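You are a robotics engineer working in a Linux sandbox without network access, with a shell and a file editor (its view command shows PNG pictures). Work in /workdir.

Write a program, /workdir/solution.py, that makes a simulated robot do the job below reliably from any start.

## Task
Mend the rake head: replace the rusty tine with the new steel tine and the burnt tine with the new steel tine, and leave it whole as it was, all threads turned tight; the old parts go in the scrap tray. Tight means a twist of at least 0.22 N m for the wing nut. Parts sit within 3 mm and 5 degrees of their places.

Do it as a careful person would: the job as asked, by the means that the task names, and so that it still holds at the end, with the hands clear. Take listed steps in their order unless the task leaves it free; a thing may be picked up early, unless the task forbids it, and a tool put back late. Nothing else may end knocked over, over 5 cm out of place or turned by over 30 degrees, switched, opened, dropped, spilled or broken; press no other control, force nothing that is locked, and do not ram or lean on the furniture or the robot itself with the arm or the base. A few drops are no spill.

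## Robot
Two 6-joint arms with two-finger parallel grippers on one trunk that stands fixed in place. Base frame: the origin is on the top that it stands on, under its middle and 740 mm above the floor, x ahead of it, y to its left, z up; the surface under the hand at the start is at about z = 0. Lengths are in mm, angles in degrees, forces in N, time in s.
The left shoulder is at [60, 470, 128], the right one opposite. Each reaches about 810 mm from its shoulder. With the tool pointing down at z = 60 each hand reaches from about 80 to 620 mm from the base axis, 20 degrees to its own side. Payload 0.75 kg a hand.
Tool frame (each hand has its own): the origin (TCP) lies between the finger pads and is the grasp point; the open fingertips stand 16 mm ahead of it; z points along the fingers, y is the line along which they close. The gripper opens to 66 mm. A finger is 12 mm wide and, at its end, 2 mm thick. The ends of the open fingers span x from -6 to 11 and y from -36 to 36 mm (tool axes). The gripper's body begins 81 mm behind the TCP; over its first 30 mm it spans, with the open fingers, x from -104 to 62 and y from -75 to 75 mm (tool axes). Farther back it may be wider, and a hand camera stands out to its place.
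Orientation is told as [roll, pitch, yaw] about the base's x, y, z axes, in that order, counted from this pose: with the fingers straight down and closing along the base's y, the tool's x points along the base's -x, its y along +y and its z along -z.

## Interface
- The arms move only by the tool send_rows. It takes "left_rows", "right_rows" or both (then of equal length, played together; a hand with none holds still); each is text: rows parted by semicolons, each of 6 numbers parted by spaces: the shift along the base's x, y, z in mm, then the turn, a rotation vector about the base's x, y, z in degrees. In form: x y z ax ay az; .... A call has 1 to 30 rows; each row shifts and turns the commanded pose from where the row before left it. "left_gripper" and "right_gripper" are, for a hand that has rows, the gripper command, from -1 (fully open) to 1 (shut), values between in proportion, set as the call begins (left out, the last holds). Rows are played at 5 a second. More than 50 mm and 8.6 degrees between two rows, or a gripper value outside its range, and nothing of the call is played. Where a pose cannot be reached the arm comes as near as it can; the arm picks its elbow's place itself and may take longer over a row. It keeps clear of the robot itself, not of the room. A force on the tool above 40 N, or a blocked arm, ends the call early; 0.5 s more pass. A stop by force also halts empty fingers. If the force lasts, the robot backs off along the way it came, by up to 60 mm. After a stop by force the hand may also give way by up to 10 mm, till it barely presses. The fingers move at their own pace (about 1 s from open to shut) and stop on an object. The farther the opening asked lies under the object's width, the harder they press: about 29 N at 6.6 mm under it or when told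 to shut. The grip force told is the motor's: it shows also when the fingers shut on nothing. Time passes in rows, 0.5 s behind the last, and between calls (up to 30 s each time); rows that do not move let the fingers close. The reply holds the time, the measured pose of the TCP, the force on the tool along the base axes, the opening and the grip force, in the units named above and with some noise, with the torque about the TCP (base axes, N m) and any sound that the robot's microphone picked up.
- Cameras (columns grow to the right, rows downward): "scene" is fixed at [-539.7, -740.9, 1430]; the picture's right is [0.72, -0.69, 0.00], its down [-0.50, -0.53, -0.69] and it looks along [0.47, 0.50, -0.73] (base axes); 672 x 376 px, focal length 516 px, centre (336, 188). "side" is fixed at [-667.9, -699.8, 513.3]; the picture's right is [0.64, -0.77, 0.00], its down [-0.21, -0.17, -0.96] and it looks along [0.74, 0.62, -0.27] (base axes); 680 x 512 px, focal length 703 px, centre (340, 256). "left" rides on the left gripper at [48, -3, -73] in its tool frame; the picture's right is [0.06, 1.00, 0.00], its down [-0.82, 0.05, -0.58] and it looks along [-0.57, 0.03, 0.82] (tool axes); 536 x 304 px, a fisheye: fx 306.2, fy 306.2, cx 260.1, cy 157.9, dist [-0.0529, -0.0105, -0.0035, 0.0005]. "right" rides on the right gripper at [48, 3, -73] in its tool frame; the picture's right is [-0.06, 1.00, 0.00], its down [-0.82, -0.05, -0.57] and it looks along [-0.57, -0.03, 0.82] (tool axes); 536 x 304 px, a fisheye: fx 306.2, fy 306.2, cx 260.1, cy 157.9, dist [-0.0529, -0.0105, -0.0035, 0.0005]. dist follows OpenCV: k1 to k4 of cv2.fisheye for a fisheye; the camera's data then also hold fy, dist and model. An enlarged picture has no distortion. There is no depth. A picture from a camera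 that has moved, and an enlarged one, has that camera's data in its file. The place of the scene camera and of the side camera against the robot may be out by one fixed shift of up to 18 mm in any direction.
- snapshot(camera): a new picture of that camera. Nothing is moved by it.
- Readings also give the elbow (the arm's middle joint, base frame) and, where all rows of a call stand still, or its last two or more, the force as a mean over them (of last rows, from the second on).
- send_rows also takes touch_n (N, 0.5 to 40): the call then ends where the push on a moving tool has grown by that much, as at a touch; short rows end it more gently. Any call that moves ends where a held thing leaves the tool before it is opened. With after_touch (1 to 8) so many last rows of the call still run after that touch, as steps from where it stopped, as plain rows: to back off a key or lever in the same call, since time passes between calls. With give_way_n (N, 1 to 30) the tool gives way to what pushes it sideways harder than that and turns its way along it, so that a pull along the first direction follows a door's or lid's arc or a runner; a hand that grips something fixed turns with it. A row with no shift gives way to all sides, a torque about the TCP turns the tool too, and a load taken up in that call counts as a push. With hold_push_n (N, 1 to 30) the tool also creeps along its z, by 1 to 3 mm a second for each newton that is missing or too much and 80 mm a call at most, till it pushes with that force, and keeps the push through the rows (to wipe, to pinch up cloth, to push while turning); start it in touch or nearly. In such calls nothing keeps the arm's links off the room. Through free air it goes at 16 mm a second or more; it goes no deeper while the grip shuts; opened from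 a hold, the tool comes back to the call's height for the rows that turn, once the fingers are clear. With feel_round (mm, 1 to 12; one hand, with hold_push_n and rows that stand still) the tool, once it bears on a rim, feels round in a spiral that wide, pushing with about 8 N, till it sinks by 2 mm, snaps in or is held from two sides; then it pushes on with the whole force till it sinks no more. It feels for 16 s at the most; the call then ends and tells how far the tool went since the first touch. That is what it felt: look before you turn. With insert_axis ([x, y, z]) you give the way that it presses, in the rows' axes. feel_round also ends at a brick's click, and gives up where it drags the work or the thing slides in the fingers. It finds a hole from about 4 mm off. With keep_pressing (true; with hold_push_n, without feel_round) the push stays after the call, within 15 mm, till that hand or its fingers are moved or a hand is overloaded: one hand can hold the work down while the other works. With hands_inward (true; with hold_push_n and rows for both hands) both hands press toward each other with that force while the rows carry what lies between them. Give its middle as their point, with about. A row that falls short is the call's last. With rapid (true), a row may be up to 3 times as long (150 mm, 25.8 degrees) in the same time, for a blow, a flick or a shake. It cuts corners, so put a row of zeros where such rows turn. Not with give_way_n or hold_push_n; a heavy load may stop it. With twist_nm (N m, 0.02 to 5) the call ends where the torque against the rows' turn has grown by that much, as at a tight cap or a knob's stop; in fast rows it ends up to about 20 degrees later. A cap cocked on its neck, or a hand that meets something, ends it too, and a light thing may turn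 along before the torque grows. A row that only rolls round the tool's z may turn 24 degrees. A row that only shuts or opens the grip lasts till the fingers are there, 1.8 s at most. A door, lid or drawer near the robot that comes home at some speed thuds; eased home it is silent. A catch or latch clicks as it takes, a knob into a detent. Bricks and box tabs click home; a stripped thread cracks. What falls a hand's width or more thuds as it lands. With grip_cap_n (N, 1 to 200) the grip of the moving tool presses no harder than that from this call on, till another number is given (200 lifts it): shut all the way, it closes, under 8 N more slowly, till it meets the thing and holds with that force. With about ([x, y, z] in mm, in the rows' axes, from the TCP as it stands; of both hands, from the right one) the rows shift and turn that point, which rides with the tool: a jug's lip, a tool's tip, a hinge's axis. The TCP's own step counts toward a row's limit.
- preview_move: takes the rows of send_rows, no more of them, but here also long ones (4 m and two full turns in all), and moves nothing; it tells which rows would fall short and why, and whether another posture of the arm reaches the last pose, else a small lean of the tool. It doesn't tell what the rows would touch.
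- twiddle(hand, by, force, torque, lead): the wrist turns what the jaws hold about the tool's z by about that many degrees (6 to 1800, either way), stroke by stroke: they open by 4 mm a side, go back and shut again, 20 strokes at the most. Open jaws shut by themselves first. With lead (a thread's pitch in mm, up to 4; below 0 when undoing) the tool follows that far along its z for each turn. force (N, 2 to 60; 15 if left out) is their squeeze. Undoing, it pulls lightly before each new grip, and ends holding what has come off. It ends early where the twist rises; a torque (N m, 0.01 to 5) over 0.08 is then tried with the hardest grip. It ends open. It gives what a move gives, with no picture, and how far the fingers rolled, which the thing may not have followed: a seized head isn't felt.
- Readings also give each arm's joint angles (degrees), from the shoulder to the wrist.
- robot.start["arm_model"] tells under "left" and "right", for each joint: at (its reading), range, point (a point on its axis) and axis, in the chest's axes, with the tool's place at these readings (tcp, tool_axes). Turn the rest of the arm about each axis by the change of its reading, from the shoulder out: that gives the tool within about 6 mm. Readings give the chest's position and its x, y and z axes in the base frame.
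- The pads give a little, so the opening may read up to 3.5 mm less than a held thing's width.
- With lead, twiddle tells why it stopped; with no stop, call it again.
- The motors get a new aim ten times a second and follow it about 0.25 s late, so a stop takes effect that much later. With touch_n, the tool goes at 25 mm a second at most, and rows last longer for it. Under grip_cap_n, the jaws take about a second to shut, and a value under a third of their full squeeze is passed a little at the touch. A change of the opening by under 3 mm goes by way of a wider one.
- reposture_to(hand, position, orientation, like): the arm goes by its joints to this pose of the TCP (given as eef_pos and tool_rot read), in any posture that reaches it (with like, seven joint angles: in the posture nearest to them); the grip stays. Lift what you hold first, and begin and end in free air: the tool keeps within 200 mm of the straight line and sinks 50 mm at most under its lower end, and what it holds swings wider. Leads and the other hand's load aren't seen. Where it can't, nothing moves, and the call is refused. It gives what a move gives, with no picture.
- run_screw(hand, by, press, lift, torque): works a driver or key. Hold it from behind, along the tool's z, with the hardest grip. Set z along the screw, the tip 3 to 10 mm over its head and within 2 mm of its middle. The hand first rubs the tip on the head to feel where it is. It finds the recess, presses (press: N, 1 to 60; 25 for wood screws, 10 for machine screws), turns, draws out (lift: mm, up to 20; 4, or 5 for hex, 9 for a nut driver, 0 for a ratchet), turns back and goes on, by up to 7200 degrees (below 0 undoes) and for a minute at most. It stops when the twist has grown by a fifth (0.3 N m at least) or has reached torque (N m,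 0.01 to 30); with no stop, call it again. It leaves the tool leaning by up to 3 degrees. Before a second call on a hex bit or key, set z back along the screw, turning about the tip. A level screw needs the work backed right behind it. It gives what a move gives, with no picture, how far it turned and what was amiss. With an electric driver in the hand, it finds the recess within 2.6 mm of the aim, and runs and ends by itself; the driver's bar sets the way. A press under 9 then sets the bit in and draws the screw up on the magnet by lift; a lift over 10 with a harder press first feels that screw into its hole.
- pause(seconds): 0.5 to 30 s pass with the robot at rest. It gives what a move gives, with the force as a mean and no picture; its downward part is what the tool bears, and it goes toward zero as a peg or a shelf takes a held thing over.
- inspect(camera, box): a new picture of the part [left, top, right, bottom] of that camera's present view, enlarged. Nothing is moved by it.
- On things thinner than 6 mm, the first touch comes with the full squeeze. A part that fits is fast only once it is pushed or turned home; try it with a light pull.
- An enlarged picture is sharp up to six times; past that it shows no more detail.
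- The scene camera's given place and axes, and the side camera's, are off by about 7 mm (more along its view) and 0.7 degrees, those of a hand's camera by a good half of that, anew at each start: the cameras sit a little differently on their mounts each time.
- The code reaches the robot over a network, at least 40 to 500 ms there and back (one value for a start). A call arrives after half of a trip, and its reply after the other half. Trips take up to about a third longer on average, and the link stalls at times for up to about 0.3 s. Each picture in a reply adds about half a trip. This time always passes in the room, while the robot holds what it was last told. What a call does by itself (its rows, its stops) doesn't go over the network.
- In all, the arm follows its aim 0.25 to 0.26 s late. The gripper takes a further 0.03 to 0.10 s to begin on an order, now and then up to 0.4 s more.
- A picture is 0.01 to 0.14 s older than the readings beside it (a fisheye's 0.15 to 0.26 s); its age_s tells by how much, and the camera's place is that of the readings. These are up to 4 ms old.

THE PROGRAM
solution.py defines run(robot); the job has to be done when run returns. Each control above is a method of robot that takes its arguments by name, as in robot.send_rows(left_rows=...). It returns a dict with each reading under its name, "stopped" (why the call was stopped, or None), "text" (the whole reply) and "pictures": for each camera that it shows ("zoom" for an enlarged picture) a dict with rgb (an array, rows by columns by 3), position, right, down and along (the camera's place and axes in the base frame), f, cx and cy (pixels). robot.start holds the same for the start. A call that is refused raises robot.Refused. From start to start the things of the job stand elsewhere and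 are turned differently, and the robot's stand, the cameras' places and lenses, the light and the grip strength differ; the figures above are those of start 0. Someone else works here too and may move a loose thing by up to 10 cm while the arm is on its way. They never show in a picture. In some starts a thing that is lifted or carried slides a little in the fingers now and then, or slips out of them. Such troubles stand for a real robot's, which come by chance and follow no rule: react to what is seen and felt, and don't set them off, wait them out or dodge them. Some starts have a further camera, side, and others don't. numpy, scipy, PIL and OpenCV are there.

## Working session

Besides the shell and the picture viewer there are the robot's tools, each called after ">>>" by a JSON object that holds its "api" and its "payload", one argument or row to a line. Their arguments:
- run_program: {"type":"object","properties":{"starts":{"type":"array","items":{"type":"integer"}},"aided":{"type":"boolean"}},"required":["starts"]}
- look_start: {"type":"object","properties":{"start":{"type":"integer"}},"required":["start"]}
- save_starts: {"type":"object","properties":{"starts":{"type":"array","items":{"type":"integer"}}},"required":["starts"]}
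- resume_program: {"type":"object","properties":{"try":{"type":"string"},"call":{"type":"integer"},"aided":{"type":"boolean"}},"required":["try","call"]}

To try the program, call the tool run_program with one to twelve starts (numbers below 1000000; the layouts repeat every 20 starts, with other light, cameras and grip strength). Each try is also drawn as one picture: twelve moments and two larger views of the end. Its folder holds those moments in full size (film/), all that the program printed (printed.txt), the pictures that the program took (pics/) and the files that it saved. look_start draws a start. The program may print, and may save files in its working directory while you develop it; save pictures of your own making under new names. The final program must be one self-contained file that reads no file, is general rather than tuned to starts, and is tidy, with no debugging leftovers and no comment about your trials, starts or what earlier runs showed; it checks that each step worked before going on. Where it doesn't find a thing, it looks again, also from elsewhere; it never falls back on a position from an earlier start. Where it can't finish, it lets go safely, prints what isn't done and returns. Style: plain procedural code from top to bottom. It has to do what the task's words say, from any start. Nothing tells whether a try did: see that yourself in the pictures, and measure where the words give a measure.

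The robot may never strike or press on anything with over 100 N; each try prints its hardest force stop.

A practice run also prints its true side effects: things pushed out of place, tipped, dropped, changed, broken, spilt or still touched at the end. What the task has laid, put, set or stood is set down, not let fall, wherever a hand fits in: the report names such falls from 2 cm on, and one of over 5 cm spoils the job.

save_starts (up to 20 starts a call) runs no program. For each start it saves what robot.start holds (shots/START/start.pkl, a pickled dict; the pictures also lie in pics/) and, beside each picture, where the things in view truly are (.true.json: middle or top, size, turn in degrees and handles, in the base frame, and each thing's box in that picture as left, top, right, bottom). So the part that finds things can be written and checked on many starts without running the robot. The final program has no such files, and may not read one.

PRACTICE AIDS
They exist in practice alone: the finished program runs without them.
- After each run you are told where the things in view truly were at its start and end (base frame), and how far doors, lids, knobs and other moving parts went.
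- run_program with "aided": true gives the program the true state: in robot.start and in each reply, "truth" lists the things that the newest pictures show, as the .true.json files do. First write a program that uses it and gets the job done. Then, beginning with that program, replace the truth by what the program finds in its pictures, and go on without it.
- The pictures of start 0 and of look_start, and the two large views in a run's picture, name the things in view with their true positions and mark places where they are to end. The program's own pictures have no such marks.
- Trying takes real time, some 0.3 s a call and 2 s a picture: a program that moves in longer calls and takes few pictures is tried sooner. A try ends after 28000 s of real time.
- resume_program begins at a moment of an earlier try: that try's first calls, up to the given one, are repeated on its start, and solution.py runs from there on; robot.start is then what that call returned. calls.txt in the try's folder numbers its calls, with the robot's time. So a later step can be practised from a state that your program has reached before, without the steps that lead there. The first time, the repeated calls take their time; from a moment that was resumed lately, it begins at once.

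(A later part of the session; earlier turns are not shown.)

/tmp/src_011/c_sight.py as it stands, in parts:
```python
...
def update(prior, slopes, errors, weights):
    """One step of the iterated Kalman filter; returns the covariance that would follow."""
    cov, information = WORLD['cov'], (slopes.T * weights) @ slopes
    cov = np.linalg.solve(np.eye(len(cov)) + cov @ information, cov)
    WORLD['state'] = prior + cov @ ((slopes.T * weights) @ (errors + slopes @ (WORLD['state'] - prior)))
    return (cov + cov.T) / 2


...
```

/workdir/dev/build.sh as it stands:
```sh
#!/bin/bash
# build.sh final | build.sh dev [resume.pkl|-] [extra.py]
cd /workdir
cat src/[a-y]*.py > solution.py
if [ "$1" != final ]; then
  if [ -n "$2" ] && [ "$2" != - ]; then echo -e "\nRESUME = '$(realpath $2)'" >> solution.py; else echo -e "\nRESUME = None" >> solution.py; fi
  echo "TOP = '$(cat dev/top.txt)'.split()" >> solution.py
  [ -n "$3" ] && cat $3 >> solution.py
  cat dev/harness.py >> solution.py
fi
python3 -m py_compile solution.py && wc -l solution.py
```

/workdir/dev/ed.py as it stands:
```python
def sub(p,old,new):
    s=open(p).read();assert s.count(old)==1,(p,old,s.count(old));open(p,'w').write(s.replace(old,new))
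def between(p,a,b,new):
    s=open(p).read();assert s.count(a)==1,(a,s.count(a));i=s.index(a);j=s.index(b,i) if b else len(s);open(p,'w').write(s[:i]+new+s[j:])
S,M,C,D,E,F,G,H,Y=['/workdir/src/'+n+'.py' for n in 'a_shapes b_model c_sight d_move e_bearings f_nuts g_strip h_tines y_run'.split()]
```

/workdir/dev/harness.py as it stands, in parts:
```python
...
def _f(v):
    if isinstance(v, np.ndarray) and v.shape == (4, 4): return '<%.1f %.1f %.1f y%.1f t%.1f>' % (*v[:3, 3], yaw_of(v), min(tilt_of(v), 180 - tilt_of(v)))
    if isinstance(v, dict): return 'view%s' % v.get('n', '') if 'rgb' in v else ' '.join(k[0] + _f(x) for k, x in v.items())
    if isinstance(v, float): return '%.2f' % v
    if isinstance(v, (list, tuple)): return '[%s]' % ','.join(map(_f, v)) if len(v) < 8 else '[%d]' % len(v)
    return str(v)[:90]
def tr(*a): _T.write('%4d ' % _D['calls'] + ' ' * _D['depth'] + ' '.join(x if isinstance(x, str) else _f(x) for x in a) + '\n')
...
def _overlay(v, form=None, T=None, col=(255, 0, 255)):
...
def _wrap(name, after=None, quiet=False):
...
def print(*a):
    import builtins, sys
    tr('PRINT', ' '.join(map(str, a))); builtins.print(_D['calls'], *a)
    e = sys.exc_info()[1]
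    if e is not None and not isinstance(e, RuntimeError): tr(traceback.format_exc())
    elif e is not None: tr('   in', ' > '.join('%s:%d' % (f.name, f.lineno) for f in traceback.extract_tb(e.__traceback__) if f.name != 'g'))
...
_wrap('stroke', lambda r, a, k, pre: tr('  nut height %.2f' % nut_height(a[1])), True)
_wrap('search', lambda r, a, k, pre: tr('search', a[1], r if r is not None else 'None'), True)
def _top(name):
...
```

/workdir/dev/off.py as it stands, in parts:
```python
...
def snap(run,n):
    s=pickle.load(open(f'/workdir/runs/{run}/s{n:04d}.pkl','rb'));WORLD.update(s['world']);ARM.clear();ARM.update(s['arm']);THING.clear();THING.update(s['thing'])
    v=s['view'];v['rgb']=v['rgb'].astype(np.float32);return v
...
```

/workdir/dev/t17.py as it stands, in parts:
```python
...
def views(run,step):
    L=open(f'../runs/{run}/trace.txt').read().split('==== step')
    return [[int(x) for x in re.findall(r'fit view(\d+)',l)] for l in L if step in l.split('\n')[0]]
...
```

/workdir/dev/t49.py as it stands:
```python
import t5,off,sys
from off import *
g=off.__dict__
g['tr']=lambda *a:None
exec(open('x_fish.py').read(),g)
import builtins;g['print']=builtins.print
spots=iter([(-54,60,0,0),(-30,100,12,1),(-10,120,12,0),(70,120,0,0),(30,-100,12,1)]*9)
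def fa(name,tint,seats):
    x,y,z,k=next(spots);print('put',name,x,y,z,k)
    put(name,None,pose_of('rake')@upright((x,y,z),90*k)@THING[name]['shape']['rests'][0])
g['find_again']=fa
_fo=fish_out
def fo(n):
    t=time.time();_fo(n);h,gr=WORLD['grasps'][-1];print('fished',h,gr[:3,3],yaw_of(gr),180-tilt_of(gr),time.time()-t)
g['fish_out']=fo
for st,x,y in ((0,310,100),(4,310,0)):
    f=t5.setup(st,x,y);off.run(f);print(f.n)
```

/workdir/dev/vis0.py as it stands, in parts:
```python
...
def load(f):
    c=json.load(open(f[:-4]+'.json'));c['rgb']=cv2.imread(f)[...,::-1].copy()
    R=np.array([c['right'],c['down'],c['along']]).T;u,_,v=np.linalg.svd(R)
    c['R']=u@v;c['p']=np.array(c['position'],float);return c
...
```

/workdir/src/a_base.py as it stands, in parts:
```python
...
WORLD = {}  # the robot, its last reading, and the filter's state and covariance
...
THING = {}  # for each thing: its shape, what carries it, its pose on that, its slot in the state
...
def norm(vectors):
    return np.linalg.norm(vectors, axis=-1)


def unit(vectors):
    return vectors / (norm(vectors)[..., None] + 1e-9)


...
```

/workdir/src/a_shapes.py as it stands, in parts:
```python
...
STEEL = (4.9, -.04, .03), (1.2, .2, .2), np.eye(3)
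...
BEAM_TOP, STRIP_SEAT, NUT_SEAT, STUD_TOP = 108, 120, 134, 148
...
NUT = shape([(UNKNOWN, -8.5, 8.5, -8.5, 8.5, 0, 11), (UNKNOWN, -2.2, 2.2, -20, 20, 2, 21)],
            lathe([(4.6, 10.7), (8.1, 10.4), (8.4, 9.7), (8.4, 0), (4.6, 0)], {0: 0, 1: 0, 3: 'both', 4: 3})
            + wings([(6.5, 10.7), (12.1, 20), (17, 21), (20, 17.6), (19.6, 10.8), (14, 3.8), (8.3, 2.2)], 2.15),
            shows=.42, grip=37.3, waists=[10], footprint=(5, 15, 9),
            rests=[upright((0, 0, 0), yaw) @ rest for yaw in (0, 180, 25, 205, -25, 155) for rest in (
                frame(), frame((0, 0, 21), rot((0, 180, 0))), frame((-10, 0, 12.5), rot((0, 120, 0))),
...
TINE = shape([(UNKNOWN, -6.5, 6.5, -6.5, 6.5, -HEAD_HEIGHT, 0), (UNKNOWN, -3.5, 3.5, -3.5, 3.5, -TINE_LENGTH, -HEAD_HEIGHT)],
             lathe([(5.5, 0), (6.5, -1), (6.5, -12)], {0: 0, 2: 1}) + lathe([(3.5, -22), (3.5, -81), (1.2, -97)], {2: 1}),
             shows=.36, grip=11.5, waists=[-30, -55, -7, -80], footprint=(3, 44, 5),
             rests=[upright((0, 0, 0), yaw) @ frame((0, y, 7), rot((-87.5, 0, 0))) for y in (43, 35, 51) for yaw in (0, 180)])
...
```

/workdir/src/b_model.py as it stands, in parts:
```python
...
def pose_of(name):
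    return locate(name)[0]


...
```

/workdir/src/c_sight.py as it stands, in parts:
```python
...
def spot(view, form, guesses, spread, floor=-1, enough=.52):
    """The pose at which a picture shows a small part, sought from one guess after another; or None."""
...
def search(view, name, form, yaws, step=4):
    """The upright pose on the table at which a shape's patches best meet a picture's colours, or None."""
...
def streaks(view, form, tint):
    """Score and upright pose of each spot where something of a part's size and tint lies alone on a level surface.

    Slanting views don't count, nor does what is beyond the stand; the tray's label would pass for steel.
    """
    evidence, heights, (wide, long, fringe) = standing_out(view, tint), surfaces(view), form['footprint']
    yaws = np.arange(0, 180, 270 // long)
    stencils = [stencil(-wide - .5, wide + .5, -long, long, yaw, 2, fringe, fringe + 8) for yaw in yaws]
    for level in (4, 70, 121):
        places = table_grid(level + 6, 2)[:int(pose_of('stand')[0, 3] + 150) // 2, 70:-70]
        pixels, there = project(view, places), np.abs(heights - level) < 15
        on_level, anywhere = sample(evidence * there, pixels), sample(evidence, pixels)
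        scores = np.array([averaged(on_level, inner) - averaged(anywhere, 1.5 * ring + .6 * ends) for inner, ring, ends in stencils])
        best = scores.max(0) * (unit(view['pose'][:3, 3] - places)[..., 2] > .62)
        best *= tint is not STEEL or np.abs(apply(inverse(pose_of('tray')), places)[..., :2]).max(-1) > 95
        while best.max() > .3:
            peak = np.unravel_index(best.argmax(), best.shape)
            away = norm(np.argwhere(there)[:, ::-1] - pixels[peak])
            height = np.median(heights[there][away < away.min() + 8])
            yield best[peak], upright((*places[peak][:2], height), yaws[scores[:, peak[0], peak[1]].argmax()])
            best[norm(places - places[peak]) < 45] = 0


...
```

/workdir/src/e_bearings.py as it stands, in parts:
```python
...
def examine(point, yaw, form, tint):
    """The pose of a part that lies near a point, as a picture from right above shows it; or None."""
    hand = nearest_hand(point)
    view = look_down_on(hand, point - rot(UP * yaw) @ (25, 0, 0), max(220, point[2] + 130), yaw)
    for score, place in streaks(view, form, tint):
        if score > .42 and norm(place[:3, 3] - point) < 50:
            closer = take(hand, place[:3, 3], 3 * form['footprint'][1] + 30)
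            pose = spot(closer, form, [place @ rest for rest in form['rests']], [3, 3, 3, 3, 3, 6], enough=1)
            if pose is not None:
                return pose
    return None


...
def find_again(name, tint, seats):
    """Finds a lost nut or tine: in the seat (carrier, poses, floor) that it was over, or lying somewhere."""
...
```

View /workdir/pics/a.png

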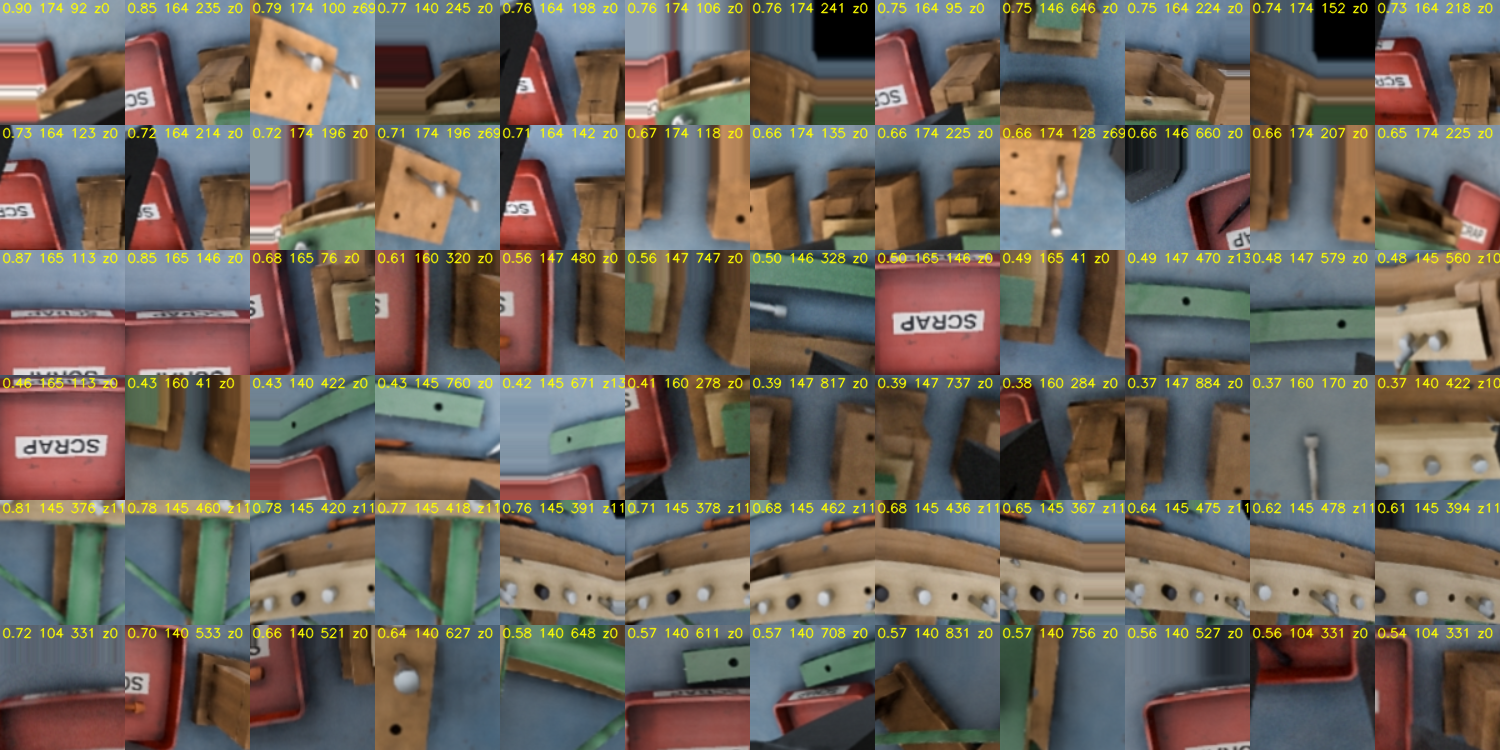

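```bash
cd /workdir/dev; cat > t58.py <<'EOF'
from off import *
import re
D=pickle.load(open('/tmp/views.pkl','rb'));Z={(d['run'],d['n']):d for d in D if d['zoom'] and d['lost']}
out={}
for run in sorted({r for r,n in Z}):
    for l in open('/workdir/runs/%s/trace.txt'%run):
        m=re.search(r'spot view(\d+) (NUT|TINE) \w+ ([\d.]+) of \d+ <([-\d.]+) ([-\d.]+) ([-\d.]+) y([-\d.]+) t([\d.]+)',l)
        if m and (run,int(m[1])) in Z and float(m[6])<60:
            d=Z[run,int(m[1])];p=np.array([float(m[4]),float(m[5])]);k=m[2]
            T=[np.array(t['centre'])[:2] for t in d['truth'] if ('nut' in t['name'])==(k=='NUT') and t['centre'][2]<40 and ('nut' in t['name'] or 'tine' in t['name'])]
            true=any(norm(t-p)<(20 if k=='NUT' else 60) for t in T)
            steep=unit(d['eye']-np.r_[p,0])[2]
            out.setdefault((k,true),[]).append((float(m[3]),steep))
for k in sorted(out): print(k,' '.join('%.2f%s'%(s,'' if c>.88 else '*') for s,c in sorted(out[k])))
EOF
python3 t58.py
```

```text
('NUT', False) 0.18* 0.19 0.20* 0.20* 0.23 0.23 0.24* 0.25* 0.26* 0.26* 0.27* 0.27* 0.27* 0.27* 0.27* 0.28* 0.28* 0.28* 0.28 0.28 0.29* 0.29* 0.29* 0.29* 0.29 0.29 0.29 0.30* 0.30* 0.30* 0.30* 0.30 0.30 0.30 0.30 0.31* 0.31* 0.31* 0.31* 0.31* 0.31* 0.31* 0.31* 0.31* 0.31 0.32* 0.32* 0.32* 0.32* 0.32* 0.33* 0.33* 0.33* 0.33* 0.33 0.34* 0.34* 0.34* 0.34* 0.34 0.34 0.35* 0.35* 0.35* 0.35* 0.35* 0.35* 0.35* 0.35 0.35 0.36* 0.36* 0.36* 0.36* 0.36* 0.36* 0.36* 0.36* 0.36* 0.36 0.36 0.37* 0.37* 0.37* 0.37* 0.37* 0.37 0.37 0.37 0.38* 0.38* 0.38* 0.38* 0.38* 0.38* 0.38* 0.38* 0.39* 0.39* 0.39* 0.39* 0.39* 0.39* 0.39* 0.39* 0.39* 0.39* 0.40* 0.40* 0.40* 0.40* 0.40* 0.40* 0.40* 0.40* 0.40* 0.41* 0.41* 0.41* 0.41* 0.41* 0.41* 0.41 0.42* 0.42* 0.42* 0.42 0.43* 0.43* 0.43* 0.43* 0.43* 0.43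 0.43 0.44* 0.44* 0.44* 0.44* 0.44* 0.44* 0.44 0.44 0.45* 0.45* 0.45* 0.45* 0.45* 0.45* 0.46* 0.46* 0.46* 0.46* 0.46* 0.46* 0.47* 0.47* 0.47 0.48* 0.48* 0.48* 0.48* 0.48* 0.48* 0.49* 0.49* 0.49* 0.49* 0.49* 0.51* 0.51* 0.51* 0.52* 0.52* 0.52* 0.52* 0.53* 0.54* 0.54* 0.54*
('NUT', True) 0.24 0.25 0.30 0.33 0.38* 0.41* 0.50* 0.51* 0.53* 0.53* 0.54 0.54 0.55 0.55 0.55 0.55 0.55 0.56 0.56 0.56 0.56 0.57 0.58 0.58 0.58 0.58 0.59 0.59 0.59 0.59 0.59 0.60 0.60 0.61 0.61 0.61 0.61 0.62 0.62 0.62 0.62 0.63 0.63 0.63 0.63 0.65
('TINE', False) 0.21* 0.22* 0.24* 0.30* 0.31* 0.33* 0.33 0.34* 0.34 0.35* 0.35* 0.35 0.35 0.36* 0.36* 0.36* 0.36* 0.36* 0.37* 0.38* 0.38* 0.39* 0.40 0.40 0.41 0.42* 0.42 0.42 0.43* 0.43* 0.43* 0.44 0.44 0.45* 0.45* 0.45* 0.45 0.45 0.46* 0.46* 0.46* 0.46* 0.46* 0.47* 0.47* 0.47* 0.47* 0.47* 0.47* 0.47* 0.47 0.48* 0.48* 0.48* 0.48* 0.48* 0.48 0.49* 0.49* 0.49 0.50* 0.50* 0.50* 0.50 0.50 0.50 0.51* 0.51* 0.51* 0.52* 0.52* 0.52* 0.52* 0.52* 0.52* 0.52 0.52 0.52 0.53 0.53 0.54* 0.54* 0.55* 0.55* 0.55* 0.55* 0.55 0.55 0.56* 0.56* 0.56* 0.56* 0.56* 0.56 0.57* 0.57* 0.58* 0.58* 0.59* 0.59* 0.59* 0.59* 0.60* 0.60* 0.60* 0.60* 0.61* 0.61* 0.61 0.61 0.61 0.61 0.62* 0.62* 0.62* 0.62 0.62 0.62 0.63* 0.64 0.65* 0.66* 0.66* 0.68* 0.70*
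('TINE', True) 0.24 0.29 0.41 0.42 0.42 0.44* 0.50* 0.50 0.51 0.52 0.53 0.53 0.54 0.55* 0.60* 0.60 0.61* 0.62* 0.63* 0.63 0.64* 0.64 0.68* 0.68* 0.70* 0.70* 0.71* 0.71 0.71 0.76* 0.80 0.81 0.82 0.85
```

```bash
cd /workdir/dev; cat > e64.py <<'EOF'
from ed import *
sub(C,"    for level in (4, 70, 121):\n","    for level in (4, NUT_SEAT):\n")
sub(C,".max(-1) > 95\n",".max(-1) > 115\n")
sub(E,"pose = spot(closer, form, [place","pose = spot(closer, dict(form, shows=.49), [place")
sub('harness.py',"_wrap('search',","""_st = streaks
def streaks(v, *a):
    r = list(_st(v, *a)); tr('streaks', v, *['%.2f%s' % (s, _f(p)) for s, p in r]); _overlay(v); return r
_wrap('examine', lambda r, a, k, pre: tr('  examined', r if r is not None else 'None'))
_wrap('search',""")
EOF
python3 e64.py; export OMP_NUM_THREADS=1; (python3 t5.py 0 2 > /tmp/o0.txt 2>&1 &); python3 t49.py 2>&1 | tail -30; cat /tmp/o0.txt
```

```text
trouble: a part had to be moved into the open
put first new tine 30 -100 12 1
put first new tine -54 60 0 0
trouble: a part lies out of reach
put first new tine -30 100 12 1
The rake head is mended.
242
put ('nut', -160) -10 120 12 0
put ('nut', -160) 70 120 0 0
fished left [385.02 122.9   19.07] -149.99999999999997 45.0 6.638274431228638
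trouble: a part had to be moved into the open
put ('nut', -160) 30 -100 12 1
trouble: a part lies out of reach
put ('nut', -160) -54 60 0 0
put ('nut', -160) -30 100 12 1
fished left [274.2  100.    31.07] -0.0 45.0 5.45307731628418
trouble: a part had to be moved into the open
put ('nut', -160) -10 120 12 0
put ('nut', -160) 70 120 0 0
fished left [385.02 122.9   19.07] -149.99999999999997 45.0 6.281244993209839
trouble: a part had to be moved into the open
put ('nut', -160) 30 -100 12 1
trouble: a part lies out of reach
put ('nut', -160) -54 60 0 0
put ('nut', -160) -30 100 12 1
fished left [274.2  100.    31.07] -0.0 45.0 5.892693281173706
trouble: a part had to be moved into the open
put ('nut', -160) -10 120 12 0
The rake head is mended.
349
310 100
The rake head is mended.
ok 387 2560 26 [[105.0, -145.0], [105.0, 155.0], [120.0, 245.0]]
310 0
The rake head is mended.
ok 399 2631 27 [[120.0, -235.0], [105.0, 155.0], [120.0, 245.0]]
```

```bash
cd /workdir/dev; cat > t59.py <<'EOF'
from off import *
import off
g=off.__dict__
W=pickle.load(open('/tmp/wide0.pkl','rb'))+pickle.load(open('/tmp/wide1.pkl','rb'))
for run,n,tint in (('174',92,STEEL),('165',33,STEEL)):
    w=[w for w in W if w['run'].endswith(run) and w['n']==n][0]
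    v=snap(w['run'],w['n']);v['pose']=w['view']['pose'];name=w['name'];THING[name]['shape']=NUT if isinstance(name,tuple) else TINE;WORLD['finds']=[]
    g.update(views_round=lambda p:[v],look_down_on=lambda *a:print('look',a) or v,take=lambda *a:v,grip=lambda *a:None)
    try: find_again(name,tint,[]);print(pose_of(name),[t['centre'] for t in w['truth'] if t['centre'][2]<40])
    except RuntimeError as e: print(e)
EOF
python3 t59.py && cd .. && cp -r src src_bak23 && dev/build.sh dev - dev/x_fish.py
```

```text
look ('left', array([163.  , 262.03,   0.  ]), 220, np.float64(-0.0583594840925098))
[[ -0.03   1.    -0.09 188.39]
 [ -1.    -0.03  -0.   262.47]
 [ -0.01   0.09   1.     0.9 ]
 [  0.     0.     0.     1.  ]] [[191.0, 258.0, 11.0]]
look ('left', array([151., 298.,   0.]), 220, np.float64(-0.0061348846686513775))
[[  0.67  -0.01  -0.74 142.41]
 [  0.74   0.02   0.67 330.48]
 [  0.01  -1.     0.02   7.6 ]
 [  0.     0.     0.     1.  ]] [[172.0, 295.0, 5.0]]
2461 solution.py
```

>>> {"api": "run_program", "payload": {
  "starts": [160,165,164,174],
  "aided": true
}}

```text
start 160: the program ran to its end; ended at 1127 s after 303 calls; force stops 0; side effects: none; picture: runs/023_start160/film.png
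truly, at the start (base frame, mm): steel tine middle [310.0, 280.0, 72.0], turned -90.0 degrees; steel tine middle [310.0, 240.0, 72.0], turned -90.0 degrees; steel tine middle [310.0, 200.0, 72.0], turned -90.0 degrees; steel tine middle [310.0, 160.0, 72.0], turned -90.0 degrees; steel tine middle [310.0, 120.0, 72.0], turned -90.0 degrees; steel tine middle [286.0, 474.0, 79.0], turned -90.0 degrees; steel tine middle [310.0, 40.0, 72.0], turned -90.0 degrees; steel tine middle [286.0, 418.0, 79.0], turned -90.0 degrees; steel tine middle [310.0, -40.0, 72.0], turned -90.0 degrees; steel tine middle [310.0, -80.0, 72.0], turned -90.0 degrees; keeper strip middle [310.0, 100.0, 127.0], turned -90.0 degrees; wing nut middle [310.0, 260.0, 144.0], turned -90.0 degrees; wing nut middle [310.0, 100.0, 144.0], turned -90.0 degrees; wing nut middle [310.0, -60.0, 144.0], turned -90.0 degrees; rusty tine middle [310.0, 80.0, 72.0], turned -90.0 degrees; burnt tine middle [310.0, 0.0, 72.0], turned -90.0 degrees
truly, at the end (base frame, mm): steel tine middle [310.0, 280.0, 72.0], turned -90.0 degrees; steel tine middle [310.0, 240.0, 72.0], turned -90.0 degrees; steel tine middle [310.0, 200.0, 72.0], turned -90.0 degrees; steel tine middle [310.0, 160.0, 72.0], turned -90.0 degrees; steel tine middle [310.0, 120.0, 72.0], turned -90.0 degrees; steel tine middle [286.0, 474.0, 79.0], turned -90.0 degrees; steel tine middle [310.0, 40.0, 72.0], turned -90.0 degrees; steel tine middle [324.0, 161.0, 137.0], turned 93.0 degrees; steel tine middle [310.0, -40.0, 72.0], turned -90.0 degrees; steel tine middle [310.0, -80.0, 72.0], turned -90.0 degrees; keeper strip middle [310.0, 100.0, 127.0], turned -90.0 degrees; wing nut middle [310.0, 260.0, 144.0], turned -90.0 degrees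; wing nut middle [310.0, 100.0, 144.0], turned -90.0 degrees; wing nut middle [310.0, -60.0, 144.0], turned -90.0 degrees; rusty tine middle [310.0, 80.0, 72.0], turned -90.0 degrees; burnt tine middle [310.0, 0.0, 72.0], turned -90.0 degrees
107 trouble: a part is nowhere to be seen
155 trouble: a part is nowhere to be seen
203 trouble: a part is nowhere to be seen
251 trouble: a part is nowhere to be seen
303 trouble: a part is nowhere to be seen
303 Not done: replacing the rusty tine, replacing the burnt tine, putting the keeper strip back, tightening the wing nuts.

start 165: the program ran to its end; ended at 745 s after 219 calls; force stops 0; side effects: none; picture: runs/023_start165/film.png
truly, at the start (base frame, mm): steel tine middle [260.0, 240.0, 72.0], turned -90.0 degrees; steel tine middle [260.0, 200.0, 72.0], turned -90.0 degrees; steel tine middle [260.0, 160.0, 72.0], turned -90.0 degrees; steel tine middle [260.0, 120.0, 72.0], turned -90.0 degrees; steel tine middle [236.0, 474.0, 79.0], turned -90.0 degrees; steel tine middle [260.0, 40.0, 72.0], turned -90.0 degrees; steel tine middle [236.0, 418.0, 79.0], turned -90.0 degrees; steel tine middle [260.0, -40.0, 72.0], turned -90.0 degrees; steel tine middle [260.0, -80.0, 72.0], turned -90.0 degrees; keeper strip middle [260.0, 100.0, 127.0], turned -90.0 degrees; wing nut middle [260.0, 260.0, 144.0], turned -90.0 degrees; wing nut middle [260.0, 100.0, 144.0], turned -90.0 degrees; wing nut middle [260.0, -60.0, 144.0], turned -90.0 degrees; rusty tine middle [260.0, 80.0, 72.0], turned -90.0 degrees; burnt tine middle [260.0, 0.0, 72.0], turned -90.0 degrees; scrap tray top [260.0, -265.0, 4.0], turned -90.0 degrees
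truly, at the end (base frame, mm): steel tine middle [260.0, 200.0, 72.0], turned -90.0 degrees; steel tine middle [260.0, 160.0, 72.0], turned -90.0 degrees; steel tine middle [260.0, 120.0, 72.0], turned -90.0 degrees; steel tine middle [236.0, 474.0, 79.0], turned -90.0 degrees; steel tine middle [260.0, 40.0, 72.0], turned -90.0 degrees; steel tine middle [199.0, 298.0, 5.0], turned -164.0 degrees; steel tine middle [260.0, -40.0, 72.0], turned -90.0 degrees; steel tine middle [260.0, -80.0, 72.0], turned -90.0 degrees; keeper strip middle [260.0, 100.0, 127.0], turned -90.0 degrees; wing nut middle [260.0, 260.0, 144.0], turned -90.0 degrees; wing nut middle [260.0, 100.0, 144.0], turned -90.0 degrees; wing nut middle [260.0, -60.0, 144.0], turned -90.0 degrees; rusty tine middle [260.0, 80.0, 72.0], turned -90.0 degrees; burnt tine middle [260.0, 0.0, 72.0], turned -90.0 degrees; scrap tray top [260.0, -265.0, 4.0], turned -90.0 degrees; scrap tray middle [260.0, -265.0, 15.0], turned -90.0 degrees
42 trouble: a part lies out of reach
57 trouble: a part lies out of reach
72 trouble: a part lies out of reach
87 trouble: a part lies out of reach
147 trouble: a part is nowhere to be seen
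204 trouble: a part is nowhere to be seen
204 GAVE UP get_tine
219 The rake head is mended.

start 164: the program ran to its end; ended at 1112 s after 445 calls; force stops 0; side effects: none; picture: runs/023_start164/film.png
truly, at the start (base frame, mm): steel tine middle [310.0, 180.0, 72.0], turned -90.0 degrees; steel tine middle [310.0, 140.0, 72.0], turned -90.0 degrees; steel tine middle [310.0, 100.0, 72.0], turned -90.0 degrees; steel tine middle [310.0, 60.0, 72.0], turned -90.0 degrees; steel tine middle [310.0, 20.0, 72.0], turned -90.0 degrees; steel tine middle [286.0, 374.0, 79.0], turned -90.0 degrees; steel tine middle [310.0, -60.0, 72.0], turned -90.0 degrees; steel tine middle [286.0, 318.0, 79.0], turned -90.0 degrees; steel tine middle [310.0, -140.0, 72.0], turned -90.0 degrees; steel tine middle [310.0, -180.0, 72.0], turned -90.0 degrees; keeper strip middle [310.0, 0.0, 127.0], turned -90.0 degrees; wing nut middle [310.0, 160.0, 144.0], turned -90.0 degrees; wing nut middle [310.0, 0.0, 144.0], turned -90.0 degrees; wing nut middle [310.0, -160.0, 144.0], turned -90.0 degrees; rusty tine middle [310.0, -20.0, 72.0], turned -90.0 degrees; burnt tine middle [310.0, -100.0, 72.0], turned -90.0 degrees
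truly, at the end (base frame, mm): steel tine middle [310.0, 180.0, 72.0], turned -90.0 degrees; steel tine middle [310.0, 140.0, 72.0], turned -90.0 degrees; steel tine middle [310.0, 100.0, 72.0], turned -90.0 degrees; steel tine middle [310.0, 60.0, 72.0], turned -90.0 degrees; steel tine middle [310.0, 20.0, 72.0], turned -90.0 degrees; steel tine middle [286.0, 374.0, 79.0], turned -90.0 degrees; steel tine middle [310.0, -60.0, 72.0], turned -90.0 degrees; steel tine middle [286.0, 318.0, 79.0], turned -90.0 degrees; steel tine middle [309.0, -140.0, 72.0], turned -90.0 degrees; steel tine middle [309.0, -180.0, 72.0], turned -90.0 degrees; keeper strip middle [310.0, 0.0, 127.0], turned -90.0 degrees; wing nut middle [310.0, 160.0, 144.0], turned -90.0 degrees; wing nut middle [310.0, 0.0, 144.0], turned -90.0 degrees; wing nut middle [106.0, -182.0, 7.0], turned -179.0 degrees; rusty tine middle [310.0, -20.0, 72.0], turned -90.0 degrees; burnt tine middle [310.0, -100.0, 72.0], turned -90.0 degrees
111 trouble: the right hand was stopped on its way
124 trouble: a wing nut does not stand where it was put
260 trouble: a wing nut is not where it was
297 trouble: a wing nut does not stand where it was put
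331 trouble: a wing nut does not stand where it was put
365 trouble: a wing nut does not stand where it was put
401 trouble: a wing nut does not stand where it was put
438 trouble: a wing nut does not stand where it was put
438 GAVE UP get_nut
445 The rake head is mended.

start 174: the program ran to its end; ended at 905 s after 322 calls; force stops 1, the hardest at 48 N; side effects: none; picture: runs/023_start174/film.png
truly, at the start (base frame, mm): steel tine middle [260.0, 330.0, 72.0], turned -90.0 degrees; steel tine middle [260.0, 290.0, 72.0], turned -90.0 degrees; steel tine middle [260.0, 250.0, 72.0], turned -90.0 degrees; steel tine middle [260.0, 210.0, 72.0], turned -90.0 degrees; steel tine middle [260.0, 170.0, 72.0], turned -90.0 degrees; steel tine middle [236.0, 524.0, 79.0], turned -90.0 degrees; steel tine middle [260.0, 90.0, 72.0], turned -90.0 degrees; steel tine middle [236.0, 468.0, 79.0], turned -90.0 degrees; steel tine middle [260.0, 10.0, 72.0], turned -90.0 degrees; keeper strip middle [260.0, 150.0, 127.0], turned -90.0 degrees; wing nut middle [260.0, 310.0, 144.0], turned -90.0 degrees; wing nut middle [260.0, 150.0, 144.0], turned -90.0 degrees; wing nut middle [260.0, -10.0, 144.0], turned -90.0 degrees; rusty tine middle [260.0, 130.0, 72.0], turned -90.0 degrees; burnt tine middle [260.0, 50.0, 72.0], turned -90.0 degrees; scrap tray top [260.0, -215.0, 4.0], turned -90.0 degrees
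truly, at the end (base frame, mm): steel tine middle [260.0, 331.0, 72.0], turned -90.0 degrees; steel tine middle [260.0, 291.0, 72.0], turned -90.0 degrees; steel tine middle [260.0, 251.0, 72.0], turned -90.0 degrees; steel tine middle [260.0, 211.0, 72.0], turned -90.0 degrees; steel tine middle [260.0, 171.0, 72.0], turned -90.0 degrees; steel tine middle [236.0, 524.0, 79.0], turned -90.0 degrees; steel tine middle [260.0, 91.0, 72.0], turned -90.0 degrees; steel tine middle [236.0, 468.0, 79.0], turned -90.0 degrees; steel tine middle [260.0, 11.0, 72.0], turned -90.0 degrees; keeper strip middle [260.0, 151.0, 127.0], turned -90.0 degrees; wing nut middle [57.0, 252.0, 7.0], turned 69.0 degrees; wing nut middle [260.0, 151.0, 144.0], turned -90.0 degrees; wing nut middle [260.0, -9.0, 144.0], turned -90.0 degrees; rusty tine middle [260.0, 131.0, 72.0], turned -90.0 degrees; burnt tine middle [260.0, 51.0, 72.0], turned -90.0 degrees; scrap tray top [260.0, -215.0, 4.0], turned -90.0 degrees
107 trouble: a part had to be moved into the open
172 trouble: a wing nut does not stand where it was put
204 trouble: a wing nut does not stand where it was put
235 trouble: a wing nut does not show in the jaws
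248 trouble: a wing nut does not stand where it was put
272 trouble: a hand met something
304 trouble: a wing nut does not stand where it was put
304 GAVE UP get_nut
322 The rake head is mended.
```

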